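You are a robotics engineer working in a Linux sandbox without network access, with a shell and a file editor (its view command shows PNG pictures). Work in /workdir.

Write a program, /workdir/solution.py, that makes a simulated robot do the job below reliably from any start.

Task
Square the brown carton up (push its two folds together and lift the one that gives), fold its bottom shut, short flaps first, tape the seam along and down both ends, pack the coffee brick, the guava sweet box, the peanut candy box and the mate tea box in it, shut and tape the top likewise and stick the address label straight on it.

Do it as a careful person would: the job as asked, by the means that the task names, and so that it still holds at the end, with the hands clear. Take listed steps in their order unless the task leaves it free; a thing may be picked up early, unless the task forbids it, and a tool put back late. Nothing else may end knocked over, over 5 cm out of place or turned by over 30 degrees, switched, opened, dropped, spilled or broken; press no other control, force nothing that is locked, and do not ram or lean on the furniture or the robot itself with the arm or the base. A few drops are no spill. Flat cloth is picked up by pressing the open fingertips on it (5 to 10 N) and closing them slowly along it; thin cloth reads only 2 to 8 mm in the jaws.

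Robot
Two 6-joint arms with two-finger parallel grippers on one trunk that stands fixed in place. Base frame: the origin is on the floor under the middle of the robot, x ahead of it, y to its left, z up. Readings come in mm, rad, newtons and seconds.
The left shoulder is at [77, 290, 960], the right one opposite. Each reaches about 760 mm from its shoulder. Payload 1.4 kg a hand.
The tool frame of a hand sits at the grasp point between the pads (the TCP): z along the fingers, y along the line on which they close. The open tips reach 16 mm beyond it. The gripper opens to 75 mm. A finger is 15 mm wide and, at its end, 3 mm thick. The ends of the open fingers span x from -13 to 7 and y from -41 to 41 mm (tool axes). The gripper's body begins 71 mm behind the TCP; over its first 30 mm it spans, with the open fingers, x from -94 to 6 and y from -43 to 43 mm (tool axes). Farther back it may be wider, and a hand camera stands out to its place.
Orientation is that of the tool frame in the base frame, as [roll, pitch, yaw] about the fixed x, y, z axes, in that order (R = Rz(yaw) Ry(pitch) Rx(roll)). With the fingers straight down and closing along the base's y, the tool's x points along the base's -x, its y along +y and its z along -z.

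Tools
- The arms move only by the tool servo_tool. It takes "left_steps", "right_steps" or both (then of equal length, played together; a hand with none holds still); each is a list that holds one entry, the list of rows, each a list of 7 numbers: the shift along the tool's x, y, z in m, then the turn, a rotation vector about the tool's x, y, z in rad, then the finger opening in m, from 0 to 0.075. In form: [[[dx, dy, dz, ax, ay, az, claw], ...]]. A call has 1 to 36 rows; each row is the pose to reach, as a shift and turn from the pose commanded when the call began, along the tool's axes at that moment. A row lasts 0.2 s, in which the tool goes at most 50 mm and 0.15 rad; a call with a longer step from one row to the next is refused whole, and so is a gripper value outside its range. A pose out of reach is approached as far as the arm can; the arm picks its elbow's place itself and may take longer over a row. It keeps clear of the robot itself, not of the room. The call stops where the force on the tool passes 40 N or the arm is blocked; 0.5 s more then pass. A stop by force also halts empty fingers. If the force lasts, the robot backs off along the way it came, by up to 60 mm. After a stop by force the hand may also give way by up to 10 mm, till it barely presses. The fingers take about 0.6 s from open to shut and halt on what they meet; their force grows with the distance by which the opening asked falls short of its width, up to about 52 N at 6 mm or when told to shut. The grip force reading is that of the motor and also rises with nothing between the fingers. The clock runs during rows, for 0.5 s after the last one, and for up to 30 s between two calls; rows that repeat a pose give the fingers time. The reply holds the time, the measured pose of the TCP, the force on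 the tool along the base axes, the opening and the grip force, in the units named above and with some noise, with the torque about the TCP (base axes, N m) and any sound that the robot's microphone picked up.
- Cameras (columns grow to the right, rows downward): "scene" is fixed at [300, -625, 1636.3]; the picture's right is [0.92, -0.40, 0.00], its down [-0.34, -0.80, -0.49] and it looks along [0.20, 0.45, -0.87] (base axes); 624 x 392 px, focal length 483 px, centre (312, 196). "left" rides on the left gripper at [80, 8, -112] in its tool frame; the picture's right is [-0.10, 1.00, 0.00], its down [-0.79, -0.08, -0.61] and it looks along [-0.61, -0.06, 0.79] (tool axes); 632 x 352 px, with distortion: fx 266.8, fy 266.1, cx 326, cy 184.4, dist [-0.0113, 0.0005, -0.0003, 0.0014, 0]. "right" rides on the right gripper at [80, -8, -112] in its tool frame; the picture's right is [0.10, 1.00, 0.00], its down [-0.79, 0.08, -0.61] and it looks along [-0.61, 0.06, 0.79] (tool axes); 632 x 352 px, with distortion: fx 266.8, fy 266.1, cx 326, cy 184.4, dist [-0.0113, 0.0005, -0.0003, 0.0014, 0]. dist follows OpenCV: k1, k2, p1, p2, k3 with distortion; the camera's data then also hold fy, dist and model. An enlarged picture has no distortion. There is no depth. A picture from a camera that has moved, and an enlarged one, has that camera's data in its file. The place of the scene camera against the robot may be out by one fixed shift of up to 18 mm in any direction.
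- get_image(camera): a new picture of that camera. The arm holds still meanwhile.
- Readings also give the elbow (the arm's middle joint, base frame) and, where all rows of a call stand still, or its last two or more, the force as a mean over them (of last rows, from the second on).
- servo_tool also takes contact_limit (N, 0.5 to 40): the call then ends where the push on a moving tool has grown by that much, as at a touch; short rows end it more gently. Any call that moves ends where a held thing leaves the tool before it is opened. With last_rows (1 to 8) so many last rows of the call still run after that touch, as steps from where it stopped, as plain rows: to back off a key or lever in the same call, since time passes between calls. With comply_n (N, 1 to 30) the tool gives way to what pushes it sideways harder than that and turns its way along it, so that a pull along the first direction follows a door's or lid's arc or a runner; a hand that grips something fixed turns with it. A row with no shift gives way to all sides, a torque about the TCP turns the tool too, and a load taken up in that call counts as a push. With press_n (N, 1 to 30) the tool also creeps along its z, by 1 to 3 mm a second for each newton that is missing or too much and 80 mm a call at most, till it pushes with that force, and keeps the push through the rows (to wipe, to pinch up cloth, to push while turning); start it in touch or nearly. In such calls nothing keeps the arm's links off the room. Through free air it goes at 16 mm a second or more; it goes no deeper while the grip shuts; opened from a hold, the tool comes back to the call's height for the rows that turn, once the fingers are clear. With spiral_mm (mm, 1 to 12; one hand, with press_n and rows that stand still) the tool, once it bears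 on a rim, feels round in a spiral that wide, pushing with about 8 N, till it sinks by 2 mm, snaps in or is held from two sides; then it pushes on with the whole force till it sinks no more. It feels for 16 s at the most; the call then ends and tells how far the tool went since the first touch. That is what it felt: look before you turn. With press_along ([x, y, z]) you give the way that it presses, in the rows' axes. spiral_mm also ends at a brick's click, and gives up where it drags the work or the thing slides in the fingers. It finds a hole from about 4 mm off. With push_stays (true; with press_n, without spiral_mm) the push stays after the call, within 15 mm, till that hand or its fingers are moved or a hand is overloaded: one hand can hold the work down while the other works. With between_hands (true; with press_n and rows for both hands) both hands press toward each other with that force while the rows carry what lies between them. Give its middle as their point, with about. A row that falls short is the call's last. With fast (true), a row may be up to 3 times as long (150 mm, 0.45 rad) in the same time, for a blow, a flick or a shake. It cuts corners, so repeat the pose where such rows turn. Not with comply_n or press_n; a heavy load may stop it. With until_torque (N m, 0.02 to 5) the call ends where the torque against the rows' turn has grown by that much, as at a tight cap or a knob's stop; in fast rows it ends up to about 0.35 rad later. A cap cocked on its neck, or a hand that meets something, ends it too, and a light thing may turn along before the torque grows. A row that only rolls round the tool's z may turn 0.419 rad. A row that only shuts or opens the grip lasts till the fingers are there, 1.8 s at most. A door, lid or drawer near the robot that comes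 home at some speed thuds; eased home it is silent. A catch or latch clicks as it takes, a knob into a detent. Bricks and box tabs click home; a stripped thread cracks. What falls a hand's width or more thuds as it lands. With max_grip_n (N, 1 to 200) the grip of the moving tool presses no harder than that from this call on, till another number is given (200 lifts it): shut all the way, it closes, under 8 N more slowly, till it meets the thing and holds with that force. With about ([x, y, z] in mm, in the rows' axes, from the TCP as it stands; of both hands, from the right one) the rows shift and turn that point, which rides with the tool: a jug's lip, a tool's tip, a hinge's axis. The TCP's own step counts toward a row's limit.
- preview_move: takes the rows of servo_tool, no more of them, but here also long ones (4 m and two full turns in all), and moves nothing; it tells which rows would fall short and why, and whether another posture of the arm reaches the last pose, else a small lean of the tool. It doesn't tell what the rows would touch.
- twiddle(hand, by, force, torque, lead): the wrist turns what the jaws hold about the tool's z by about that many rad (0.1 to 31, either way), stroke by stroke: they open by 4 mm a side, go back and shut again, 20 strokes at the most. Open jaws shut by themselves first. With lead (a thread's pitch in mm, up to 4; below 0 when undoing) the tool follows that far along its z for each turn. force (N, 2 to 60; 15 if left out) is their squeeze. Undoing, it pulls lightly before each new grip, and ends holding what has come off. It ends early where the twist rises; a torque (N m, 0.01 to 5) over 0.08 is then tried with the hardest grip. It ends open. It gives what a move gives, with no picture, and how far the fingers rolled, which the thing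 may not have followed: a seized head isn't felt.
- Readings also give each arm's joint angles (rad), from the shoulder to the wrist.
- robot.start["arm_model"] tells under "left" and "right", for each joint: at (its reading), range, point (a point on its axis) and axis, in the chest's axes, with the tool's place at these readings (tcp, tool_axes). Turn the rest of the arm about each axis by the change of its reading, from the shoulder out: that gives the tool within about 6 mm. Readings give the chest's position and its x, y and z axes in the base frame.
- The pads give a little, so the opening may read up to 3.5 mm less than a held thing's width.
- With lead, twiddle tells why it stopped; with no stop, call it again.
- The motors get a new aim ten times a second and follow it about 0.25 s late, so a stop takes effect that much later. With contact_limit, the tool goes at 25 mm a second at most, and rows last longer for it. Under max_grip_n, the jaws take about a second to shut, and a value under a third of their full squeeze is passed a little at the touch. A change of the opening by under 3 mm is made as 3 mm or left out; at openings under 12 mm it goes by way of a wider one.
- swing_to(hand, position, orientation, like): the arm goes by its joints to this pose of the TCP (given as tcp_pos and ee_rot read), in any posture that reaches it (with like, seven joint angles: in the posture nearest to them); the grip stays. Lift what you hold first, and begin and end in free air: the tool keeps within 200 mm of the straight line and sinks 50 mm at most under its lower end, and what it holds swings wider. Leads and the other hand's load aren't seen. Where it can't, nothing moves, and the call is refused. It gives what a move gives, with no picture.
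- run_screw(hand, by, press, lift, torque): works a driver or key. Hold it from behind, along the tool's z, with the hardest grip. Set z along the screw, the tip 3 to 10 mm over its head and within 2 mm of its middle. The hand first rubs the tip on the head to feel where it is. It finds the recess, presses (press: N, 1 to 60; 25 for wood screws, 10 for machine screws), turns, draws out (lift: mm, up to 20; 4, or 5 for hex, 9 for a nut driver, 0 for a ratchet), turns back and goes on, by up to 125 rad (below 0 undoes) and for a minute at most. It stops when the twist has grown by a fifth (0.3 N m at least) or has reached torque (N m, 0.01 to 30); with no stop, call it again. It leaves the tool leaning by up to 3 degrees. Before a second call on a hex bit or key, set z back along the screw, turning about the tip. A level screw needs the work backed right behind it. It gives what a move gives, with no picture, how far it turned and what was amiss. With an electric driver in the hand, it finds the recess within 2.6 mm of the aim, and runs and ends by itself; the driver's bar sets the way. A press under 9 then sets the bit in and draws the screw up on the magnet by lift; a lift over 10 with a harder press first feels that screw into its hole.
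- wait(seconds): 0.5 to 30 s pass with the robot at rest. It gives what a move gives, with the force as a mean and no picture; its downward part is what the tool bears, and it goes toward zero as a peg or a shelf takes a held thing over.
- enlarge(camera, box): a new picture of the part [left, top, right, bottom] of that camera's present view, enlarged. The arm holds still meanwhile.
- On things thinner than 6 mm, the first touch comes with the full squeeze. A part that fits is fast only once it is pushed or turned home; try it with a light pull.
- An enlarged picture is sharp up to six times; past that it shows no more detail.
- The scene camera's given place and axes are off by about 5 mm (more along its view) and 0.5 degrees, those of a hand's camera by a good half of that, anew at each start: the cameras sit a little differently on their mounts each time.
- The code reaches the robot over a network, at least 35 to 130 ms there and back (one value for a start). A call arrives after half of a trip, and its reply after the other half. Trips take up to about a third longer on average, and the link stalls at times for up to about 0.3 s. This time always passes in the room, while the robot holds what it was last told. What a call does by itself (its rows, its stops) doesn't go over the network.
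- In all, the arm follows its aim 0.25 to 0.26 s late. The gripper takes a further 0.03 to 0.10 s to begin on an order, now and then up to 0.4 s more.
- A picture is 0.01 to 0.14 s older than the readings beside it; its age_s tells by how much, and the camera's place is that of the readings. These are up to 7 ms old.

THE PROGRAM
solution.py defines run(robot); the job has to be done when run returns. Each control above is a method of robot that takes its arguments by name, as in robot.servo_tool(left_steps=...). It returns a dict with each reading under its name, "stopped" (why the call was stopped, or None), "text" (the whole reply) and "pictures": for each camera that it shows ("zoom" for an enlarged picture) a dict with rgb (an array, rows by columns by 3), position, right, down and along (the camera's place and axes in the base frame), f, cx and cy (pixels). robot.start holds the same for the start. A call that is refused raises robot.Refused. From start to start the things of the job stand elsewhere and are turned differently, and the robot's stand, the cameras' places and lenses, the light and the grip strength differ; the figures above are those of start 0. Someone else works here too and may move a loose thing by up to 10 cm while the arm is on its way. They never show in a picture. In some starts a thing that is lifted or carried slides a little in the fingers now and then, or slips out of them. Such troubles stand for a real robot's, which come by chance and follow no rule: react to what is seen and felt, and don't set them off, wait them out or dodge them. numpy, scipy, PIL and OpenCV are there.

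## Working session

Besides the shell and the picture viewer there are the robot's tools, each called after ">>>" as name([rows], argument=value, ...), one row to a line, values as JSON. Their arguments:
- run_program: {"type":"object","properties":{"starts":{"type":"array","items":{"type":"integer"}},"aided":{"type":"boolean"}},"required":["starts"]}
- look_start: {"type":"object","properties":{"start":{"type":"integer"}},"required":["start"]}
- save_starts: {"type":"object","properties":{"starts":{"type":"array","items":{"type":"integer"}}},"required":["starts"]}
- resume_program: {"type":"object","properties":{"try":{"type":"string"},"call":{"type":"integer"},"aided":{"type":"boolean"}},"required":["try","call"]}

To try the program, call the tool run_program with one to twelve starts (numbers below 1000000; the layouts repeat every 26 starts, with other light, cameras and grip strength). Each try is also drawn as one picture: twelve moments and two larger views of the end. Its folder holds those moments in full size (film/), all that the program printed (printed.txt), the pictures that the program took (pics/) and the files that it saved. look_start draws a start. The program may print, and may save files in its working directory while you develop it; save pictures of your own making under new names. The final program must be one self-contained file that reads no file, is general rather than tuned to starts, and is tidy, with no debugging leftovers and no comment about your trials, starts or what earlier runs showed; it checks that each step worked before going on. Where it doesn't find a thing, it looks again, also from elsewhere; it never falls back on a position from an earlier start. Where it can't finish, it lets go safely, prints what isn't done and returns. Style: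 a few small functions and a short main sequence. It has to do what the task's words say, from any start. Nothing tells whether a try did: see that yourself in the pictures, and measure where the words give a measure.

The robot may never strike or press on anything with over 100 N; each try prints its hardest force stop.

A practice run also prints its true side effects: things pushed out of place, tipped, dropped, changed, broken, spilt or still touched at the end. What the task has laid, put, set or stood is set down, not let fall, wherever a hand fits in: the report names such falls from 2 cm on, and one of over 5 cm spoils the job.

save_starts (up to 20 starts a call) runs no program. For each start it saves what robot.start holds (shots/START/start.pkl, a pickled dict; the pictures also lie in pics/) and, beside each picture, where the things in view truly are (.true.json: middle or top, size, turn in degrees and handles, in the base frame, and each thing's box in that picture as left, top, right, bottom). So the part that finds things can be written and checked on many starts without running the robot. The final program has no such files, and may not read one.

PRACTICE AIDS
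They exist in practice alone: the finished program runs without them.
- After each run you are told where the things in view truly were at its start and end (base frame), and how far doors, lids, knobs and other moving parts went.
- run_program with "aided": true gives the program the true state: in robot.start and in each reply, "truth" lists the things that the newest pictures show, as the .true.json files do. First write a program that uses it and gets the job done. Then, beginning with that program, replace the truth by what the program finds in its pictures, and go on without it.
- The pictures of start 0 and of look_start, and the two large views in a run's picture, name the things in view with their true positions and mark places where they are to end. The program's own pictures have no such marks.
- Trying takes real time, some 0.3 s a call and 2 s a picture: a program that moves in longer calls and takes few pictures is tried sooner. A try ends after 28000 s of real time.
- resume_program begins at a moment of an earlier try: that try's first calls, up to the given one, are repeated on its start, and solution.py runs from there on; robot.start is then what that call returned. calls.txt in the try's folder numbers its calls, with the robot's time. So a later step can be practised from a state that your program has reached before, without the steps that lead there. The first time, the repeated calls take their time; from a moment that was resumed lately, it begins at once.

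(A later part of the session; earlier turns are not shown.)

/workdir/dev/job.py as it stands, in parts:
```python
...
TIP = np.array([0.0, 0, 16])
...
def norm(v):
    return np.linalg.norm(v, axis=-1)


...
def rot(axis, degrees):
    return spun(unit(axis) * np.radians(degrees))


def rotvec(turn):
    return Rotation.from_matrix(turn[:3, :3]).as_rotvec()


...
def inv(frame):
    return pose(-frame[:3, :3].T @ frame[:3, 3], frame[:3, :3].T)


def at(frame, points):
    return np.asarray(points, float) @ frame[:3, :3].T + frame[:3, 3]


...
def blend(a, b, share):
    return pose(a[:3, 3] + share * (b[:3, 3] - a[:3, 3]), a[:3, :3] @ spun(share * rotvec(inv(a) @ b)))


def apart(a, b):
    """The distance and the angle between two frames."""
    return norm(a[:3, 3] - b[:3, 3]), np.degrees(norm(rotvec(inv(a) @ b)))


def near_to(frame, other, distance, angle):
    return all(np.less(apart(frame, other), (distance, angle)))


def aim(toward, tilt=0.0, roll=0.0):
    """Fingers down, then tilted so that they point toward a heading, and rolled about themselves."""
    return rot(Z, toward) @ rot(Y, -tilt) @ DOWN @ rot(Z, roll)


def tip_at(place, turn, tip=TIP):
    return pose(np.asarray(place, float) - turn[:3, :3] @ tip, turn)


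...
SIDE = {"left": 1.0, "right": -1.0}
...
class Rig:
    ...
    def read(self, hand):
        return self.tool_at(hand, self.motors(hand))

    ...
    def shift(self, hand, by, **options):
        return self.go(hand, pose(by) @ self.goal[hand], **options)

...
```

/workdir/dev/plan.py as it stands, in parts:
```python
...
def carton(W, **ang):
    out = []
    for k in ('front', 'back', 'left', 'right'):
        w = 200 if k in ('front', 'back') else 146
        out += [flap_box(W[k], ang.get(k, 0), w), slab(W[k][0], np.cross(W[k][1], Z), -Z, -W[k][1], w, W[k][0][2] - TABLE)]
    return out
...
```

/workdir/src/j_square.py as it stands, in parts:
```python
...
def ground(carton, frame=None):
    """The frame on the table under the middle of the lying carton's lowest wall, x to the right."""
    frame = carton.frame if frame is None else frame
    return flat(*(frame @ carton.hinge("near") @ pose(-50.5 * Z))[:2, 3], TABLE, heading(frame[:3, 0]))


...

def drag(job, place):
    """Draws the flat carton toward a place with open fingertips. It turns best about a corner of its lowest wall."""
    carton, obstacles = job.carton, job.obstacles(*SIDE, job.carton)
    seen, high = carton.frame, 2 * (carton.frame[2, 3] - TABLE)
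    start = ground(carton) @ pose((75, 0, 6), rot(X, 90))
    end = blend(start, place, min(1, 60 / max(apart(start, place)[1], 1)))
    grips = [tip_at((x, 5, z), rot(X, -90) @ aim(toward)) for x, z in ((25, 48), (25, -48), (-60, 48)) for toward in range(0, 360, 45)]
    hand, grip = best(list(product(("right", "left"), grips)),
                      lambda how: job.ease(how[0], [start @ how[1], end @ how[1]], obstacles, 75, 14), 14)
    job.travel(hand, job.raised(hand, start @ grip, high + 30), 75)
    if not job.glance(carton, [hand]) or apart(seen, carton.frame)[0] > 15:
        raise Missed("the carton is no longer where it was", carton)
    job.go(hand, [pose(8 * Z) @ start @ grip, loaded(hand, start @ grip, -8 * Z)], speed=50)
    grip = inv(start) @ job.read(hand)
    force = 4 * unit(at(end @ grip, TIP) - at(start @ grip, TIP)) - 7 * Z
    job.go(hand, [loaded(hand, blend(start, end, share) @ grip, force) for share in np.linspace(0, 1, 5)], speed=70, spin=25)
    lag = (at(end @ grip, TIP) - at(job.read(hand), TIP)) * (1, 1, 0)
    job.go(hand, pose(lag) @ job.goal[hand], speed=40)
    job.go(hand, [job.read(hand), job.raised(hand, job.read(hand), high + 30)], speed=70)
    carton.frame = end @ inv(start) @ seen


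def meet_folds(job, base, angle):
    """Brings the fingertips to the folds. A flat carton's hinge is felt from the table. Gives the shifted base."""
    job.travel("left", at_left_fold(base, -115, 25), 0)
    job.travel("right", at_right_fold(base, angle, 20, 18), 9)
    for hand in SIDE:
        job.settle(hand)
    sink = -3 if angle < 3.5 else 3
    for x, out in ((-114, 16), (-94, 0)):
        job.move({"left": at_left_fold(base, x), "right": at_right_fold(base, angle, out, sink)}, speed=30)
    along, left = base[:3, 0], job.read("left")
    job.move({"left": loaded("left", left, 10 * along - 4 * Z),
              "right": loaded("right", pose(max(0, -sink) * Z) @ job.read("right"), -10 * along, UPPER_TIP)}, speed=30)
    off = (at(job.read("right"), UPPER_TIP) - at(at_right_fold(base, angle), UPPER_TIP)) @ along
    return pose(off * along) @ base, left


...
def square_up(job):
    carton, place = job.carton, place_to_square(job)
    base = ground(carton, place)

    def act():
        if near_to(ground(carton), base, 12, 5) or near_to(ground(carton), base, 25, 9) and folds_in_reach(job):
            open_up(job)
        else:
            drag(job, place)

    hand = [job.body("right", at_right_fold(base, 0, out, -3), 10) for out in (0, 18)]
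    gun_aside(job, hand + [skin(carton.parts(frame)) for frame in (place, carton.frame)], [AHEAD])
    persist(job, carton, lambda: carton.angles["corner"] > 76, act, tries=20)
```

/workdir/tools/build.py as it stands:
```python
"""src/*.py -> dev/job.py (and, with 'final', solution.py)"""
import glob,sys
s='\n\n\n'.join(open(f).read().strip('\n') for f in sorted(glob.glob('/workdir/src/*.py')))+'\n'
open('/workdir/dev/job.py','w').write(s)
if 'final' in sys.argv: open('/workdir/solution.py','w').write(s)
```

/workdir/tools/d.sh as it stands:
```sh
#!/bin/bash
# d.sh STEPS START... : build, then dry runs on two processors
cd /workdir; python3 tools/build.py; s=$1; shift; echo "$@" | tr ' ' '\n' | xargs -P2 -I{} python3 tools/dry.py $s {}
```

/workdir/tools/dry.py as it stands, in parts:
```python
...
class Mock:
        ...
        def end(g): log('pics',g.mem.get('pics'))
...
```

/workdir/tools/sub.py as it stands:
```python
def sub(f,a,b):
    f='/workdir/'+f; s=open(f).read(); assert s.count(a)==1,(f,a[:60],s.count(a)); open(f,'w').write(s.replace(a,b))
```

```bash
cd /workdir && python3 - <<'E'
import sys; sys.path.insert(0,'tools')
from sub import sub
sub('src/j_square.py','''    along, left = base[:3, 0], job.read("left")
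''','''    for hand in SIDE:
        lag = at(job.read(hand), TIP) - at(job.goal[hand], TIP)
        if norm(lag) > 10:  # the fingertip sticks on the table
            job.shift(hand, (lag[2] + 1.3) * Z, hold=2)
    along, left = base[:3, 0], job.read("left")
''')
sub('src/j_square.py','''def drag(job, place):''','''def drag(job, place, headings):''')
sub('src/j_square.py','''    end = blend(start, place, min(1, 60 / max(apart(start, place)[1], 1)))
    grips = [tip_at((x, 5, z), rot(X, -90) @ aim(toward)) for x, z in ((25, 48), (25, -48), (-60, 48)) for toward in range(0, 360, 45)]
''','''    end = blend(start, place, min(1, 60 / max(apart(start, place)[1], 1)))
    end[:3, :3] = rot(Z, np.clip(np.degrees(rotvec(end @ inv(start))[2]), -3, 3)) @ end[:3, :3]  # the wrist falls short
    grips = [tip_at((x, 5, z), rot(X, -90) @ aim(toward)) for x, z in ((25, 48), (25, -48), (-60, 48)) for toward in headings]
''')
sub('src/j_square.py','''            drag(job, place)

''','''            in_vain = sum(near_to(carton.frame, frame, 10, 8) for frame in dragged_from)
            dragged_from.append(carton.frame)
            drag(job, place, np.arange(0, 360, 45) + 70 * in_vain)

''')
sub('src/j_square.py','''    base = ground(carton, place)

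    def act''','''    base, dragged_from = ground(carton, place), []

    def act''')
E
python3 tools/build.py && cp dev/runner.py solution.py && cat solution.py && cat src/m_pack.py && timeout 500 tools/d.sh 0-1 18 2>&1 | tail -5
```

```text
import sys; sys.path.insert(0,'/workdir/dev')
from shim import *
OPT.update(truth=False,gun=False)
def run(robot): runner(robot, range(0,10))
# ---------------------------------------------------------------- packing

PITCH = 12  # of the hand in the carton, at which its body and its camera pass between the short flaps
SLOTS = [vec(x, y, -47) for y in (40, -24) for x in (44, -44)]  # on the carton's floor


def box_grip(good, end, pitch):
    """Fingers on a box's long sides, the camera over one end."""
    return flat(0, 0, good.height(), 90 - 90 * end) @ tip_at((-14, 0, -16), aim(180, -pitch))


def grip_for(job, hand, good, frames, obstacles, least, leans=(0, 6, ASKEW)):
    """The most upright grip with which a hand has room at a box in these frames; None if there is none."""
    pitches = (12, 4, 20, -4) if hand == "right" else (0, 12, -12, 24, -24, -36)
    for lean, pitch, end in product(leans, pitches, (1, -1)):
        tools = (job.leant(hand, pose(up * Z) @ frame @ box_grip(good, end, pitch), 4, most)
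                 for up, most in ((0, lean), (45, 20)) for frame in frames)
        if all(job.ease(hand, [tool], obstacles, 65) > least for tool in tools):
            return end, pitch


def around(job, good):
    return job.obstacles(*SIDE, good, job.things["tray"])


def take_box(job, hand, good, how):
    grip, obstacles = box_grip(good, *how), around(job, good)
    jaw = best((72, 67, 62), lambda jaw: gap(job.body(hand, good.frame @ grip, jaw), obstacles), 7)
    take(job, hand, good, grip, jaw, (28, 58), squeeze=12)
    good.floor = TRAY_FLOOR
    job.go(hand, job.leant(hand, pose(50 * Z) @ job.goal[hand], 3), speed=100)


def level_place(job, good, place):
    """The place lowered on the tray's floor or the table; None if the tray's rim or the table's edge is in the way."""
    corners = np.abs(at(inv(job.things["tray"].frame), np.vstack(good.parts(place)[0])))[:, :2] - (100, 85)
    on_tray, beside = corners.max() < -8, corners.min(0).max() > 14 and place[0, 3] > nearest_corner(job, "tray")[0] + 5
    if on_tray or beside:
        return pose((*place[:2, 3], TABLE + 4 * on_tray), place)


def free_places(job, good, obstacles):
    """Places with room for a box, those nearest to the right shoulder first."""
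    spots = sorted(product(range(300, 481, 20), range(-120, 141, 20)), key=lambda spot: norm(spot - shoulder("right")[:2]))
    places = (level_place(job, good, flat(*spot, TABLE, yaw)) for spot, yaw in product(spots, (135, 90, 0)))
    return [place for place in places if place is not None and gap(skin(good.parts(place)), obstacles) > 18]


def bring_near(job, good, least):
    """The left hand sets a box where the right one can take it. Tells whether there was such a place."""
    obstacles = around(job, good)
    if not grip_for(job, "left", good, [good.frame], obstacles, least):
        return False
    for (lean, room), place in product(((2, 7), (6, 5), (6, 3)), free_places(job, good, obstacles)):
        if grip_for(job, "right", good, [place], obstacles, room, [lean]):
            for turned in (place, place @ flat(0, 0, 0, 180)):
                if how := grip_for(job, "left", good, [good.frame, turned], obstacles, least):
                    job.park("right")
                    take_box(job, "left", good, how)
                    put_down(job, "left", turned, job.width("left") + 17, above=45)
                    job.look(good)
                    return True
    return False


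def shove(job, good):
    """The fingertips push a box out of a place where it can't be gripped. Tells whether they could get behind it."""
    obstacles, everything, middle = around(job, good), job.obstacles(*SIDE), good.middle()
    tilted = level_place(job, good, good.frame) is None

    def worth(push):
        place = pose(push) @ good.frame
        gripped = any(grip_for(job, hand, good, [place], obstacles, 3, [6]) for hand in SIDE)
        gaps = [min(gap(skin(good.parts(pose(share * push) @ good.frame)), obstacles), 12) for share in (0.5, 1)]
        return 20 * gripped + sum(gaps) - norm(middle + push - job.things["tray"].middle()) / 5

    def way(push, hand, toward, tilt):
        start = middle + (((good.corners() - middle) @ unit(push)).min() - 16) * unit(push)
        turn = job.leant(hand, tip_at(start, aim(toward, tilt)))[:3, :3]
        return [tip_at(start, turn), tip_at(start + push + 12 * unit(push), turn)]

    def ease(how):
        start, end = way(*how)
        return min(job.ease(how[1], [start, start @ pose(-50 * Z)], everything, 0), job.ease(how[1], [end], obstacles, 0))

    pushes = [rot(Z, good.yaw() + angle) @ (length * X) for angle, length in product(range(0, 360, 45), (25, 45, 70))]
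    pushes = [push for push in pushes if level_place(job, good, pose(push) @ good.frame) is not None
              or tilted and push @ (job.things["tray"].middle() - middle) > 0]
    for push in sorted(pushes, key=worth, reverse=True):
        how = best(product([push], SIDE, range(0, 360, 45), (0, 30, -30)), ease, 3)
        if ease(how) > 0:
            hand, (start, end) = how[1], way(*how)
            job.park(other(hand))
            job.travel(hand, start @ pose(-50 * Z), 0)
            job.settle(hand)
            if job.go(hand, start, contact_limit=10):
                job.go(hand, end, speed=40)
            job.go(hand, job.raised(hand, pose(-8 * unit(push)) @ job.goal[hand] @ pose(-50 * Z), 10), speed=80)
            good.frame, good.upset = pose(push) @ good.frame, True
            job.look(good)
            return True
    return False


def inside(carton, good, margin=0):
    return all(np.abs(at(inv(carton.frame), good.middle())) < vec(85, 62, 35) + margin)


def open_slots(packed):
    """Where a box can lie among those in the carton: in the free slots, or else on a flat box that fills one."""
    free, filled = [], []
    for slot in SLOTS:
        there = [points - slot for points in packed if (np.abs(points - slot)[:, :2] < (33, 20)).all(1).any()]
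        if not there:
            free.append(slot)
        elif len(there) == 1 and norm(there[0].mean(0)[:2]) < 18 and there[0][:, 2].max() < 45:
            filled.append(slot + np.ptp(there[0][:, 2]) * Z)
    return free + filled or SLOTS


def lower(job, tool):
    """Feels its way straight down to a pose of the right hand. Tells whether it got there."""
    def above():
        return job.read("right")[2, 3] - tool[2, 3]

    job.go("right", [pose(min(above() + 10, 45) * Z) @ tool, tool], contact_limit=10)
    return above() < 12


def put_in(job, good, how, slot):
    carton, home, floor = job.carton, good.frame, TABLE + 54 + slot[2]
    job.park("left")
    take_box(job, "right", good, how)
    off = at(job.held["right"][1] @ box_grip(good, *how), TIP) - TIP
    lean = rot(X, np.interp(slot[1], (-24, 40), (-1.5, 12)))  # keeps the hand off the long walls
    tool = carton.frame @ pose(slot, lean) @ box_grip(good, np.sign(slot[0]), PITCH) @ pose(-off[0] * X)
    lowest = np.sort(np.vstack(good.parts(tool @ job.held["right"][1])[0])[:, 2])[:3].mean()  # a tilted box is pressed level
    tool = pose((floor + 2 - lowest) * Z) @ tool
    inward = -carton.frame[:3, :3] @ (slot * (0.5, 0.5, 0))
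    way = [job.raised("right", pose(share * inward) @ tool, TABLE + up - floor) for share, up in ((1, 220), (1, 160), (0, 112))]
    way.append(pose(45 * Z) @ tool)
    job.travel("right", way[0])
    job.go("right", way[1:], speed=100)
    job.settle("right")
    if not any(lower(job, tip_at(at(tool, TIP), tool[:3, :3] @ rot(Y, tilt))) for tilt in (0, 3, -3)):
        job.go("right", way[::-1], speed=100)
        put_down(job, "right", home, 72, above=50)
        raise Missed(f"the {good.name} came down on something", good)
    job.let_go("right")
    job.grip("right", job.width("right") + 10)
    job.go("right", way[::-1], speed=100)
    good.frame, good.floor = carton.frame @ pose(slot), floor
    if not job.glance(good, ["right"]):
        job.look(good)


def review(job, goods):
    """Finds the goods and their tray anew, as one may have moved another."""
    tray = job.things["tray"]
    job.travel("left", job.watching("left", tray), 75)
    views = [job.photo("left")] + job.scene_photos(tray)
    for thing in (*goods, tray):
        fit(thing, views, job.all_but(thing))


def pack_next(job, waiting, slot):
    """Packs the first of the goods that a hand can get at, or brings it within reach."""
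    for least, good in product((3, 1, 0), waiting):
        if how := grip_for(job, "right", good, [good.frame], around(job, good), least):
            put_in(job, good, how, slot)
            job.look(job.carton, ["right"])
            return
        if bring_near(job, good, least):
            return
    if not any(shove(job, good) for good in waiting):
        raise Trouble(f"no hand can get at the {waiting[0].name}")
    review(job, waiting)


def pack(job):
    waiting, packed, carton, misses = [job.things[name] for name in GOODS], [], job.carton, 0
    for _ in range(30):
        for good in [good for good in waiting if inside(carton, good)]:
            packed.append(at(inv(carton.frame), skin(good.parts())))
            waiting.remove(job.things.pop(good.name))
            misses = 0
        if not waiting:
            return
        reposition(job, FOLD_YAW)
        for good in (good for good in waiting if inside(carton, good, 35)):  # the carton may have shoved it
            job.look(good)
        try:
            slots = open_slots(packed)
            pack_next(job, waiting, slots[misses // 3 % len(slots)])
        except Missed as miss:
            recover(job, miss)
            job.look(carton, ["right"])
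            review(job, [good for good in waiting if not inside(carton, good)])
            misses += 1
    raise Trouble("not all of the goods are in the carton")
== 18 meet_foldsT:1404 L label 3 | meet_folds:1410 L label 1 | pics 17 | real 8 s, sim 101 s, 52 calls
```

>>> run_program(starts=[131,133,135,137,139,142,148], aided=true)

```text
start 131: the program ran to its end; ended at 1504 s after 682 calls; force stops 0; side effects: none; picture: runs/125_start131/film.png
truly, at the start (base frame, mm): brown carton middle [426.0, -95.0, 742.0], turned -87.0 degrees; coffee brick middle [372.0, 210.0, 764.0], turned -88.0 degrees; brown carton inside top [382.0, -97.0, 818.0], turned -87.0 degrees; guava sweet box middle [372.0, 110.0, 761.0], turned -93.0 degrees; peanut candy box middle [458.0, 210.0, 763.0], turned -91.0 degrees; mate tea box middle [458.0, 110.0, 764.0], turned -87.0 degrees; address label middle [570.0, 156.0, 815.0], turned -80.0 degrees; brown carton left bottom flap middle [340.0, -74.0, 748.0], turned to 0.0 degrees (shut 90.0, open 0.0); brown carton front bottom flap middle [337.0, -100.0, 742.0], turned to 0.0 degrees (shut 90.0, open 0.0); pantry tray middle [415.0, 160.0, 746.0], turned -90.0 degrees; brown carton left wall middle [425.0, -70.0, 748.0], turned to 2.0 degrees (shut 90.0, open 0.0); brown carton back bottom flap middle [345.0, -249.0, 751.0], turned to 0.0 degrees (shut 90.0, open 0.0); brown carton back wall middle [434.0, -245.0, 751.0], turned to 178.0 degrees (shut 90.0, open 0.0); brown carton left top flap middle [510.0, -66.0, 748.0], turned to 0.0 degrees (shut 90.0, open 0.0); brown carton front top flap middle [515.0, -91.0, 742.0], turned to 0.0 degrees (shut 90.0, open 0.0); label feeder middle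 [603.0, 162.0, 777.0], turned -80.0 degrees
truly, at the end (base frame, mm): brown carton middle [479.0, -159.0, 792.0], turned -49.0 degrees; address label middle [399.0, -238.0, 845.0], turned -139.0 degrees; brown carton back top flap middle [394.0, -237.0, 843.0], turned to 90.3 degrees (shut 90.0, open 0.0); brown carton right top flap middle [464.0, -258.0, 839.0], turned to 89.9 degrees (shut 90.0, open 0.0); brown carton back wall middle [365.0, -262.0, 792.0], turned to 90.6 degrees (shut 90.0, open 0.0); brown carton front top flap middle [451.0, -184.0, 843.0], turned to 90.2 degrees (shut 90.0, open 0.0); brown carton left top flap middle [380.0, -162.0, 839.0], turned to 89.9 degrees (shut 90.0, open 0.0); brown carton right wall middle [489.0, -287.0, 792.0], turned to 89.4 degrees (shut 90.0, open 0.0); brown carton left wall middle [355.0, -134.0, 792.0], turned to 89.4 degrees (shut 90.0, open 0.0); red tape gun middle [497.0, -435.0, 769.0], turned 9.0 degrees; pantry tray middle [415.0, 160.0, 746.0], turned -90.0 degrees
truly, parts that move: brown carton left bottom flap turns from 90 (shut) to 0 (open) degrees: 0 at the start, 0 to 125.3 on the way, 89.7 at the end; brown carton front bottom flap turns from 90 (shut) to 0 (open) degrees: 0 at the start, -1.5 to 90.3 on the way, 90 at the end; brown carton left wall turns from 90 (shut) to 0 (open) degrees: 2 at the start, 2 to 135 on the way, 89.4 at the end; brown carton back bottom flap turns from 90 (shut) to 0 (open) degrees: 0 at the start, -11.5 to 90.3 on the way, 90 at the end; brown carton back wall turns from 90 (shut) to 0 (open) degrees: 178 at the start, 45 to 178 on the way, 90.6 at the end; brown carton left top flap turns from 90 (shut) to 0 (open) degrees: 0 at the start, 0 to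 110.9 on the way, 89.9 at the end; brown carton front top flap turns from 90 (shut) to 0 (open) degrees: 0 at the start, -11.9 to 90.3 on the way, 90.2 at the end; brown carton back top flap turns from 90 (shut) to 0 (open) degrees: 0 at the start, -2.1 to 90.3 on the way, 90.3 at the end
Once more, as the peanut candy box slipped out of the fingers.
Once more, as the mate tea box slipped out of the fingers.
Once more, as the mate tea box slipped out of the fingers.

start 133: the program ran to its end; ended at 1412 s after 636 calls; force stops 1, the hardest at 40 N; side effects: none; picture: runs/125_start133/film.png
truly, at the start (base frame, mm): brown carton middle [510.0, -150.0, 742.0], turned -90.0 degrees; coffee brick middle [400.0, 189.0, 764.0], turned -79.0 degrees; brown carton inside top [465.0, -150.0, 818.0], turned -90.0 degrees; guava sweet box middle [417.0, 90.0, 761.0], turned -84.0 degrees; peanut candy box middle [485.0, 203.0, 763.0], turned -82.0 degrees; mate tea box middle [502.0, 105.0, 764.0], turned -78.0 degrees; address label middle [622.0, 100.0, 815.0], turned -90.0 degrees; brown carton left bottom flap middle [425.0, -125.0, 748.0], turned to 0.0 degrees (shut 90.0, open 0.0); brown carton front bottom flap middle [421.0, -150.0, 742.0], turned to 0.0 degrees (shut 90.0, open 0.0); brown carton back bottom flap middle [421.0, -300.0, 751.0], turned to 0.0 degrees (shut 90.0, open 0.0); brown carton left wall middle [510.0, -125.0, 748.0], turned to 2.0 degrees (shut 90.0, open 0.0); brown carton back wall middle [510.0, -300.0, 751.0], turned to 178.0 degrees (shut 90.0, open 0.0); pantry tray middle [451.0, 147.0, 746.0], turned -81.0 degrees; brown carton left top flap middle [595.0, -125.0, 748.0], turned to 0.0 degrees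 (shut 90.0, open 0.0); brown carton front top flap middle [599.0, -150.0, 742.0], turned to 0.0 degrees (shut 90.0, open 0.0)
truly, at the end (base frame, mm): brown carton middle [479.0, -164.0, 792.0], turned -50.0 degrees; address label middle [394.0, -240.0, 845.0], turned -141.0 degrees; brown carton back top flap middle [392.0, -240.0, 843.0], turned to 90.2 degrees (shut 90.0, open 0.0); brown carton right top flap middle [462.0, -263.0, 839.0], turned to 89.9 degrees (shut 90.0, open 0.0); brown carton back wall middle [363.0, -265.0, 792.0], turned to 90.6 degrees (shut 90.0, open 0.0); brown carton front top flap middle [449.0, -189.0, 843.0], turned to 90.2 degrees (shut 90.0, open 0.0); brown carton left top flap middle [379.0, -166.0, 839.0], turned to 89.9 degrees (shut 90.0, open 0.0); brown carton right wall middle [487.0, -292.0, 792.0], turned to 89.4 degrees (shut 90.0, open 0.0); brown carton left wall middle [354.0, -137.0, 792.0], turned to 89.4 degrees (shut 90.0, open 0.0); red tape gun middle [541.0, -495.0, 769.0], turned -1.0 degrees
truly, parts that move: brown carton left bottom flap turns from 90 (shut) to 0 (open) degrees: 0 at the start, -0.8 to 130.9 on the way, 89.7 at the end; brown carton front bottom flap turns from 90 (shut) to 0 (open) degrees: 0 at the start, -1.5 to 90.3 on the way, 90 at the end; brown carton back bottom flap turns from 90 (shut) to 0 (open) degrees: 0 at the start, -11.7 to 90.3 on the way, 90 at the end; brown carton left wall turns from 90 (shut) to 0 (open) degrees: 2 at the start, 2 to 135 on the way, 89.4 at the end; brown carton back wall turns from 90 (shut) to 0 (open) degrees: 178 at the start, 45 to 178 on the way, 90.6 at the end; brown carton left top flap turns from 90 (shut) to 0 (open) degrees: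 0 at the start, 0 to 111.9 on the way, 89.9 at the end; brown carton front top flap turns from 90 (shut) to 0 (open) degrees: 0 at the start, -12.8 to 90.3 on the way, 90.2 at the end; brown carton right bottom flap turns from 90 (shut) to 0 (open) degrees: -0 at the start, -0.3 to 127.7 on the way, 89.8 at the end
Once more, as the fingers didn't get hold of the coffee brick.

start 135: the program ran to its end; ended at 1269 s after 576 calls; force stops 0; side effects: none; picture: runs/125_start135/film.png
truly, at the start (base frame, mm): brown carton middle [428.0, -220.0, 742.0], turned -88.0 degrees; coffee brick middle [322.0, 60.0, 764.0], turned -88.0 degrees; brown carton inside top [383.0, -222.0, 818.0], turned -88.0 degrees; guava sweet box middle [322.0, -40.0, 761.0], turned -93.0 degrees; peanut candy box middle [408.0, 60.0, 763.0], turned -91.0 degrees; mate tea box middle [408.0, -40.0, 764.0], turned -87.0 degrees; address label middle [522.0, 0.0, 815.0], turned -90.0 degrees; brown carton left bottom flap middle [342.0, -198.0, 748.0], turned to 0.0 degrees (shut 90.0, open 0.0); brown carton front bottom flap middle [339.0, -224.0, 742.0], turned to 0.0 degrees (shut 90.0, open 0.0); brown carton left wall middle [427.0, -195.0, 748.0], turned to 2.0 degrees (shut 90.0, open 0.0); brown carton back bottom flap middle [344.0, -373.0, 751.0], turned to 0.0 degrees (shut 90.0, open 0.0); pantry tray middle [365.0, 10.0, 746.0], turned -90.0 degrees; brown carton back wall middle [433.0, -370.0, 751.0], turned to 178.0 degrees (shut 90.0, open 0.0); brown carton left top flap middle [512.0, -192.0, 748.0], turned to 0.0 degrees (shut 90.0, open 0.0); brown carton front top flap middle [516.0, -217.0, 742.0], turned to 0.0 degrees (shut 90.0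, open 0.0); brown carton right wall middle [434.0, -396.0, 744.0], turned to 2.0 degrees (shut 90.0, open 0.0)
truly, at the end (base frame, mm): brown carton middle [482.0, -190.0, 792.0], turned -48.0 degrees; address label middle [404.0, -260.0, 845.0], turned -136.0 degrees; brown carton back top flap middle [397.0, -268.0, 843.0], turned to 90.3 degrees (shut 90.0, open 0.0); brown carton right top flap middle [468.0, -289.0, 839.0], turned to 89.9 degrees (shut 90.0, open 0.0); brown carton back wall middle [369.0, -294.0, 792.0], turned to 90.6 degrees (shut 90.0, open 0.0); brown carton left top flap middle [383.0, -194.0, 839.0], turned to 89.9 degrees (shut 90.0, open 0.0); brown carton front top flap middle [454.0, -215.0, 843.0], turned to 90.2 degrees (shut 90.0, open 0.0); brown carton right wall middle [494.0, -317.0, 792.0], turned to 89.4 degrees (shut 90.0, open 0.0); brown carton back bottom flap middle [397.0, -268.0, 742.0], turned to 90.0 degrees (shut 90.0, open 0.0); brown carton left wall middle [357.0, -166.0, 792.0], turned to 89.4 degrees (shut 90.0, open 0.0); red tape gun middle [439.0, -600.0, 769.0], turned -1.0 degrees; pantry tray middle [365.0, 10.0, 746.0], turned -90.0 degrees; leaflet middle [790.0, -280.0, 873.0], turned -90.0 degrees; label feeder middle [555.0, 0.0, 777.0], turned -90.0 degrees
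truly, parts that move: brown carton left bottom flap turns from 90 (shut) to 0 (open) degrees: 0 at the start, 0 to 127.3 on the way, 89.7 at the end; brown carton front bottom flap turns from 90 (shut) to 0 (open) degrees: 0 at the start, -1.5 to 90.3 on the way, 90 at the end; brown carton left wall turns from 90 (shut) to 0 (open) degrees: 2 at the start, 2 to 135 on the way, 89.4 at the end; brown carton back bottom flap turns from 90 (shut) to 0 (open) degrees: 0 at the start, -12.2 to 90.3 on the way, 90 at the end; brown carton back wall turns from 90 (shut) to 0 (open) degrees: 178 at the start, 45 to 178 on the way, 90.6 at the end; brown carton left top flap turns from 90 (shut) to 0 (open) degrees: 0 at the start, -1 to 112.1 on the way, 89.9 at the end; brown carton front top flap turns from 90 (shut) to 0 (open) degrees: 0 at the start, -14.5 to 90.3 on the way, 90.2 at the end; brown carton right wall turns from 90 (shut) to 0 (open) degrees: 2 at the start, 2 to 135 on the way, 89.4 at the end

start 137: the program ran to its end; ended at 1577 s after 697 calls; force stops 0; side effects: none; picture: runs/125_start137/film.png
truly, at the start (base frame, mm): coffee brick middle [417.0, 106.0, 764.0], turned -175.0 degrees; brown carton inside top [335.0, -199.0, 818.0], turned -103.0 degrees; guava sweet box middle [317.0, 100.0, 761.0], turned 180.0 degrees; peanut candy box middle [422.0, 20.0, 763.0], turned -178.0 degrees; mate tea box middle [322.0, 14.0, 764.0], turned -174.0 degrees; address label middle [527.0, 51.0, 815.0], turned -86.0 degrees; brown carton back wall middle [344.0, -355.0, 751.0], turned to 178.0 degrees (shut 90.0, open 0.0); brown carton back top flap middle [431.0, -375.0, 751.0], turned to 0.0 degrees (shut 90.0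, open 0.0); brown carton left wall middle [384.0, -185.0, 748.0], turned to 2.0 degrees (shut 90.0, open 0.0); brown carton right wall middle [339.0, -380.0, 744.0], turned to 2.0 degrees (shut 90.0, open 0.0); brown carton back bottom flap middle [258.0, -335.0, 751.0], turned to 0.0 degrees (shut 90.0, open 0.0); brown carton front top flap middle [465.0, -229.0, 742.0], turned to 0.0 degrees (shut 90.0, open 0.0); brown carton left top flap middle [467.0, -204.0, 748.0], turned to 0.0 degrees (shut 90.0, open 0.0); brown carton right top flap middle [421.0, -399.0, 744.0], turned to -0.0 degrees (shut 90.0, open 0.0); brown carton front bottom flap middle [292.0, -189.0, 742.0], turned to 0.0 degrees (shut 90.0, open 0.0); brown carton left bottom flap middle [301.0, -166.0, 748.0], turned to 0.0 degrees (shut 90.0, open 0.0)
truly, at the end (base frame, mm): brown carton middle [481.0, -169.0, 792.0], turned -49.0 degrees; address label middle [401.0, -241.0, 845.0], turned -140.0 degrees; brown carton back top flap middle [394.0, -245.0, 843.0], turned to 90.2 degrees (shut 90.0, open 0.0); brown carton right top flap middle [465.0, -267.0, 839.0], turned to 89.9 degrees (shut 90.0, open 0.0); brown carton back wall middle [365.0, -270.0, 792.0], turned to 90.2 degrees (shut 90.0, open 0.0); brown carton front top flap middle [452.0, -194.0, 843.0], turned to 90.2 degrees (shut 90.0, open 0.0); brown carton left top flap middle [381.0, -171.0, 839.0], turned to 89.9 degrees (shut 90.0, open 0.0); brown carton right wall middle [490.0, -296.0, 792.0], turned to 89.8 degrees (shut 90.0, open 0.0); brown carton left wall middle [356.0, -143.0, 792.0], turned to 89.8 degrees (shut 90.0, open 0.0); red tape gun middle [430.0, -538.0, 769.0], turned -10.0 degrees; pantry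 tray middle [372.0, 60.0, 746.0], turned -177.0 degrees
truly, parts that move: brown carton back wall turns from 90 (shut) to 0 (open) degrees: 178 at the start, 45 to 178 on the way, 90.2 at the end; brown carton back top flap turns from 90 (shut) to 0 (open) degrees: 0 at the start, -2.2 to 90.3 on the way, 90.2 at the end; brown carton left wall turns from 90 (shut) to 0 (open) degrees: 2 at the start, 2 to 135 on the way, 89.8 at the end; brown carton right wall turns from 90 (shut) to 0 (open) degrees: 2 at the start, 2 to 135 on the way, 89.8 at the end; brown carton back bottom flap turns from 90 (shut) to 0 (open) degrees: 0 at the start, -12 to 90.3 on the way, 90 at the end; brown carton front top flap turns from 90 (shut) to 0 (open) degrees: 0 at the start, -14.3 to 90.3 on the way, 90.2 at the end; brown carton left top flap turns from 90 (shut) to 0 (open) degrees: 0 at the start, 0 to 112.3 on the way, 89.9 at the end; brown carton right top flap turns from 90 (shut) to 0 (open) degrees: -0 at the start, -0 to 119 on the way, 89.9 at the end
Once more, as the peanut candy box came down on something.
Once more, as the peanut candy box came down on something.

start 139: the program ran to its end; ended at 1338 s after 582 calls; force stops 0; side effects: none; picture: runs/125_start139/film.png
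truly, at the start (base frame, mm): brown carton middle [460.0, -200.0, 742.0], turned -90.0 degrees; coffee brick middle [460.0, -15.0, 764.0], turned 89.0 degrees; brown carton inside top [415.0, -200.0, 818.0], turned -90.0 degrees; guava sweet box middle [466.0, 85.0, 761.0], turned 84.0 degrees; peanut candy box middle [375.0, -11.0, 763.0], turned 86.0 degrees; mate tea box middle [380.0, 89.0, 764.0], turned 90.0 degrees; address label middle [572.0, 50.0, 815.0], turned -90.0 degrees; brown carton left bottom flap middle [375.0, -175.0, 748.0], turned to 0.0 degrees (shut 90.0, open 0.0); brown carton front bottom flap middle [371.0, -200.0, 742.0], turned to 0.0 degrees (shut 90.0, open 0.0); pantry tray middle [420.0, 37.0, 746.0], turned 87.0 degrees; brown carton back bottom flap middle [371.0, -350.0, 751.0], turned to 0.0 degrees (shut 90.0, open 0.0); brown carton left wall middle [460.0, -175.0, 748.0], turned to 2.0 degrees (shut 90.0, open 0.0); brown carton right bottom flap middle [375.0, -375.0, 744.0], turned to -0.0 degrees (shut 90.0, open 0.0); brown carton back wall middle [460.0, -350.0, 751.0], turned to 178.0 degrees (shut 90.0, open 0.0); brown carton right wall middle [460.0, -375.0, 744.0], turned to 2.0 degrees (shut 90.0, open 0.0); brown carton left top flap middle [545.0, -175.0, 748.0], turned to 0.0 degrees (shut 90.0, open 0.0)
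truly, at the end (base frame, mm): brown carton middle [481.0, -161.0, 792.0], turned -48.0 degrees; address label middle [408.0, -234.0, 846.0], turned -135.0 degrees; brown carton back top flap middle [396.0, -240.0, 843.0], turned to 90.3 degrees (shut 90.0, open 0.0); brown carton right top flap middle [467.0, -261.0, 839.0], turned to 89.9 degrees (shut 90.0, open 0.0); brown carton back wall middle [368.0, -265.0, 792.0], turned to 90.6 degrees (shut 90.0, open 0.0); brown carton front top flap middle [453.0, -187.0, 843.0], turned to 90.2 degrees (shut 90.0, open 0.0); brown carton left top flap middle [382.0, -166.0, 839.0], turned to 89.9 degrees (shut 90.0, open 0.0); brown carton right wall middle [492.0, -289.0, 792.0], turned to 89.4 degrees (shut 90.0, open 0.0); brown carton left wall middle [357.0, -137.0, 792.0], turned to 89.4 degrees (shut 90.0, open 0.0); red tape gun middle [486.0, -552.0, 769.0], turned -1.0 degrees; pantry tray middle [420.0, 37.0, 746.0], turned 87.0 degrees
truly, parts that move: brown carton left bottom flap turns from 90 (shut) to 0 (open) degrees: 0 at the start, 0 to 128.2 on the way, 89.7 at the end; brown carton front bottom flap turns from 90 (shut) to 0 (open) degrees: 0 at the start, -1.5 to 90.3 on the way, 90.2 at the end; brown carton back bottom flap turns from 90 (shut) to 0 (open) degrees: 0 at the start, -12 to 90.3 on the way, 90 at the end; brown carton left wall turns from 90 (shut) to 0 (open) degrees: 2 at the start, 2 to 135 on the way, 89.4 at the end; brown carton right bottom flap turns from 90 (shut) to 0 (open) degrees: -0 at the start, -0.4 to 132.8 on the way, 89.7 at the end; brown carton back wall turns from 90 (shut) to 0 (open) degrees: 178 at the start, 45 to 178 on the way, 90.6 at the end; brown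 carton right wall turns from 90 (shut) to 0 (open) degrees: 2 at the start, 2 to 135 on the way, 89.4 at the end; brown carton left top flap turns from 90 (shut) to 0 (open) degrees: 0 at the start, 0 to 114.1 on the way, 89.9 at the end

start 142: the program ran to its end; ended at 1605 s after 741 calls; force stops 4, the hardest at 46 N; side effects: none; picture: runs/125_start142/film.png
truly, at the start (base frame, mm): brown carton middle [474.0, -240.0, 742.0], turned -76.0 degrees; coffee brick middle [414.0, 108.0, 764.0], turned -88.0 degrees; brown carton inside top [430.0, -251.0, 818.0], turned -76.0 degrees; guava sweet box middle [414.0, 8.0, 761.0], turned -93.0 degrees; peanut candy box middle [500.0, 108.0, 763.0], turned -91.0 degrees; mate tea box middle [500.0, 8.0, 764.0], turned -87.0 degrees; address label middle [608.0, 33.0, 815.0], turned -85.0 degrees; brown carton left bottom flap middle [385.0, -237.0, 748.0], turned to 0.0 degrees (shut 90.0, open 0.0); brown carton front bottom flap middle [387.0, -262.0, 742.0], turned to 0.0 degrees (shut 90.0, open 0.0); brown carton left wall middle [467.0, -216.0, 748.0], turned to 2.0 degrees (shut 90.0, open 0.0); brown carton left top flap middle [550.0, -195.0, 748.0], turned to 0.0 degrees (shut 90.0, open 0.0); pantry tray middle [457.0, 58.0, 746.0], turned -90.0 degrees; brown carton back bottom flap middle [424.0, -407.0, 751.0], turned to 0.0 degrees (shut 90.0, open 0.0); brown carton front top flap middle [560.0, -218.0, 742.0], turned to 0.0 degrees (shut 90.0, open 0.0); brown carton right bottom flap middle [434.0, -431.0, 744.0], turned to -0.0 degrees (shut 90.0, open 0.0); brown carton back wall middle [510.0, -386.0, 751.0], turned to 178.0 degrees (shut 90.0, open 0.0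)
truly, at the end (base frame, mm): brown carton middle [473.0, -165.0, 792.0], turned -49.0 degrees; address label middle [390.0, -240.0, 846.0], turned -140.0 degrees; brown carton back top flap middle [386.0, -241.0, 843.0], turned to 90.2 degrees (shut 90.0, open 0.0); brown carton right top flap middle [457.0, -264.0, 839.0], turned to 89.9 degrees (shut 90.0, open 0.0); brown carton back wall middle [358.0, -266.0, 792.0], turned to 90.5 degrees (shut 90.0, open 0.0); brown carton front top flap middle [444.0, -190.0, 843.0], turned to 90.2 degrees (shut 90.0, open 0.0); brown carton left top flap middle [374.0, -167.0, 839.0], turned to 89.9 degrees (shut 90.0, open 0.0); brown carton right wall middle [482.0, -292.0, 792.0], turned to 89.5 degrees (shut 90.0, open 0.0); brown carton left wall middle [349.0, -138.0, 792.0], turned to 89.5 degrees (shut 90.0, open 0.0); brown carton front bottom flap middle [444.0, -190.0, 742.0], turned to 90.0 degrees (shut 90.0, open 0.0); red tape gun middle [511.0, -583.0, 769.0], turned 2.0 degrees
truly, parts that move: brown carton left bottom flap turns from 90 (shut) to 0 (open) degrees: 0 at the start, 0 to 127.6 on the way, 89.7 at the end; brown carton front bottom flap turns from 90 (shut) to 0 (open) degrees: 0 at the start, -1.5 to 90.3 on the way, 90 at the end; brown carton left wall turns from 90 (shut) to 0 (open) degrees: 2 at the start, 2 to 135 on the way, 89.5 at the end; brown carton left top flap turns from 90 (shut) to 0 (open) degrees: 0 at the start, -1.4 to 113.9 on the way, 89.9 at the end; brown carton back bottom flap turns from 90 (shut) to 0 (open) degrees: 0 at the start, -7.9 to 90.3 on the way, 90 at the end; brown carton front top flap turns from 90 (shut) to 0 (open) degrees: 0 at the start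, -9.5 to 90.3 on the way, 90.2 at the end; brown carton right bottom flap turns from 90 (shut) to 0 (open) degrees: -0 at the start, -0.1 to 128 on the way, 89.7 at the end; brown carton back wall turns from 90 (shut) to 0 (open) degrees: 178 at the start, 45 to 178 on the way, 90.5 at the end
Once more, as the fold didn't give.
Once more, as the fold didn't give.
Once more, as the fold didn't give.
Once more, as the fold didn't give.
Once more, as the tape gun slipped out of the fingers.

start 148: the program ran to its end; ended at 1333 s after 605 calls; force stops 0; side effects: none; picture: runs/125_start148/film.png
truly, at the start (base frame, mm): brown carton middle [412.0, -346.0, 742.0], turned 20.0 degrees; coffee brick middle [377.0, -12.0, 764.0], turned 9.0 degrees; brown carton inside top [427.0, -388.0, 818.0], turned 20.0 degrees; guava sweet box middle [476.0, 0.0, 761.0], turned 4.0 degrees; peanut candy box middle [366.0, 74.0, 763.0], turned 6.0 degrees; mate tea box middle [465.0, 86.0, 764.0], turned 10.0 degrees; address label middle [572.0, 0.0, 815.0], turned -90.0 degrees; brown carton left top flap middle [359.0, -275.0, 748.0], turned to 0.0 degrees (shut 90.0, open 0.0); brown carton front top flap middle [381.0, -263.0, 742.0], turned to 0.0 degrees (shut 90.0, open 0.0); brown carton left wall middle [388.0, -355.0, 748.0], turned to 2.0 degrees (shut 90.0, open 0.0); brown carton left bottom flap middle [417.0, -435.0, 748.0], turned to 0.0 degrees (shut 90.0, open 0.0); brown carton front bottom flap middle [442.0, -430.0, 742.0], turned to 0.0 degrees (shut 90.0, open 0.0); brown carton back top flap middle [521.0, -211.0, 751.0], turned to 0.0 degrees (shut 90.0, open 0.0); brown carton back wall middle [552.0, -294.0, 751.0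], turned to 178.0 degrees (shut 90.0, open 0.0); brown carton right top flap middle [546.0, -206.0, 744.0], turned to -0.0 degrees (shut 90.0, open 0.0); brown carton back bottom flap middle [583.0, -378.0, 751.0], turned to 0.0 degrees (shut 90.0, open 0.0)
truly, at the end (base frame, mm): brown carton middle [482.0, -158.0, 792.0], turned -47.0 degrees; address label middle [403.0, -238.0, 845.0], turned -137.0 degrees; brown carton back top flap middle [398.0, -238.0, 843.0], turned to 90.3 degrees (shut 90.0, open 0.0); brown carton right top flap middle [469.0, -258.0, 839.0], turned to 89.9 degrees (shut 90.0, open 0.0); brown carton back wall middle [370.0, -264.0, 792.0], turned to 90.6 degrees (shut 90.0, open 0.0); brown carton left top flap middle [383.0, -164.0, 839.0], turned to 89.9 degrees (shut 90.0, open 0.0); brown carton front top flap middle [454.0, -184.0, 843.0], turned to 90.2 degrees (shut 90.0, open 0.0); brown carton right wall middle [495.0, -286.0, 792.0], turned to 89.4 degrees (shut 90.0, open 0.0); brown carton left wall middle [357.0, -136.0, 792.0], turned to 89.4 degrees (shut 90.0, open 0.0); red tape gun middle [455.0, -558.0, 769.0], turned -5.0 degrees; pantry tray middle [421.0, 37.0, 746.0], turned 7.0 degrees; label feeder middle [605.0, 0.0, 777.0], turned -90.0 degrees
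truly, parts that move: brown carton left top flap turns from 90 (shut) to 0 (open) degrees: 0 at the start, -4.2 to 111.8 on the way, 89.9 at the end; brown carton front top flap turns from 90 (shut) to 0 (open) degrees: 0 at the start, -15 to 90.3 on the way, 90.2 at the end; brown carton left wall turns from 90 (shut) to 0 (open) degrees: 2 at the start, 2 to 135 on the way, 89.4 at the end; brown carton left bottom flap turns from 90 (shut) to 0 (open) degrees: 0 at the start, 0 to 126.3 on the way, 89.7 at the end; brown carton front bottom flap turns from 90 (shut) to 0 (open) degrees: 0 at the start, -2 to 90.3 on the way, 90 at the end; brown carton back top flap turns from 90 (shut) to 0 (open) degrees: 0 at the start, -1.5 to 90.3 on the way, 90.3 at the end; brown carton back wall turns from 90 (shut) to 0 (open) degrees: 178 at the start, 45 to 178 on the way, 90.6 at the end; brown carton right top flap turns from 90 (shut) to 0 (open) degrees: -0 at the start, -0 to 118.2 on the way, 89.9 at the end
```

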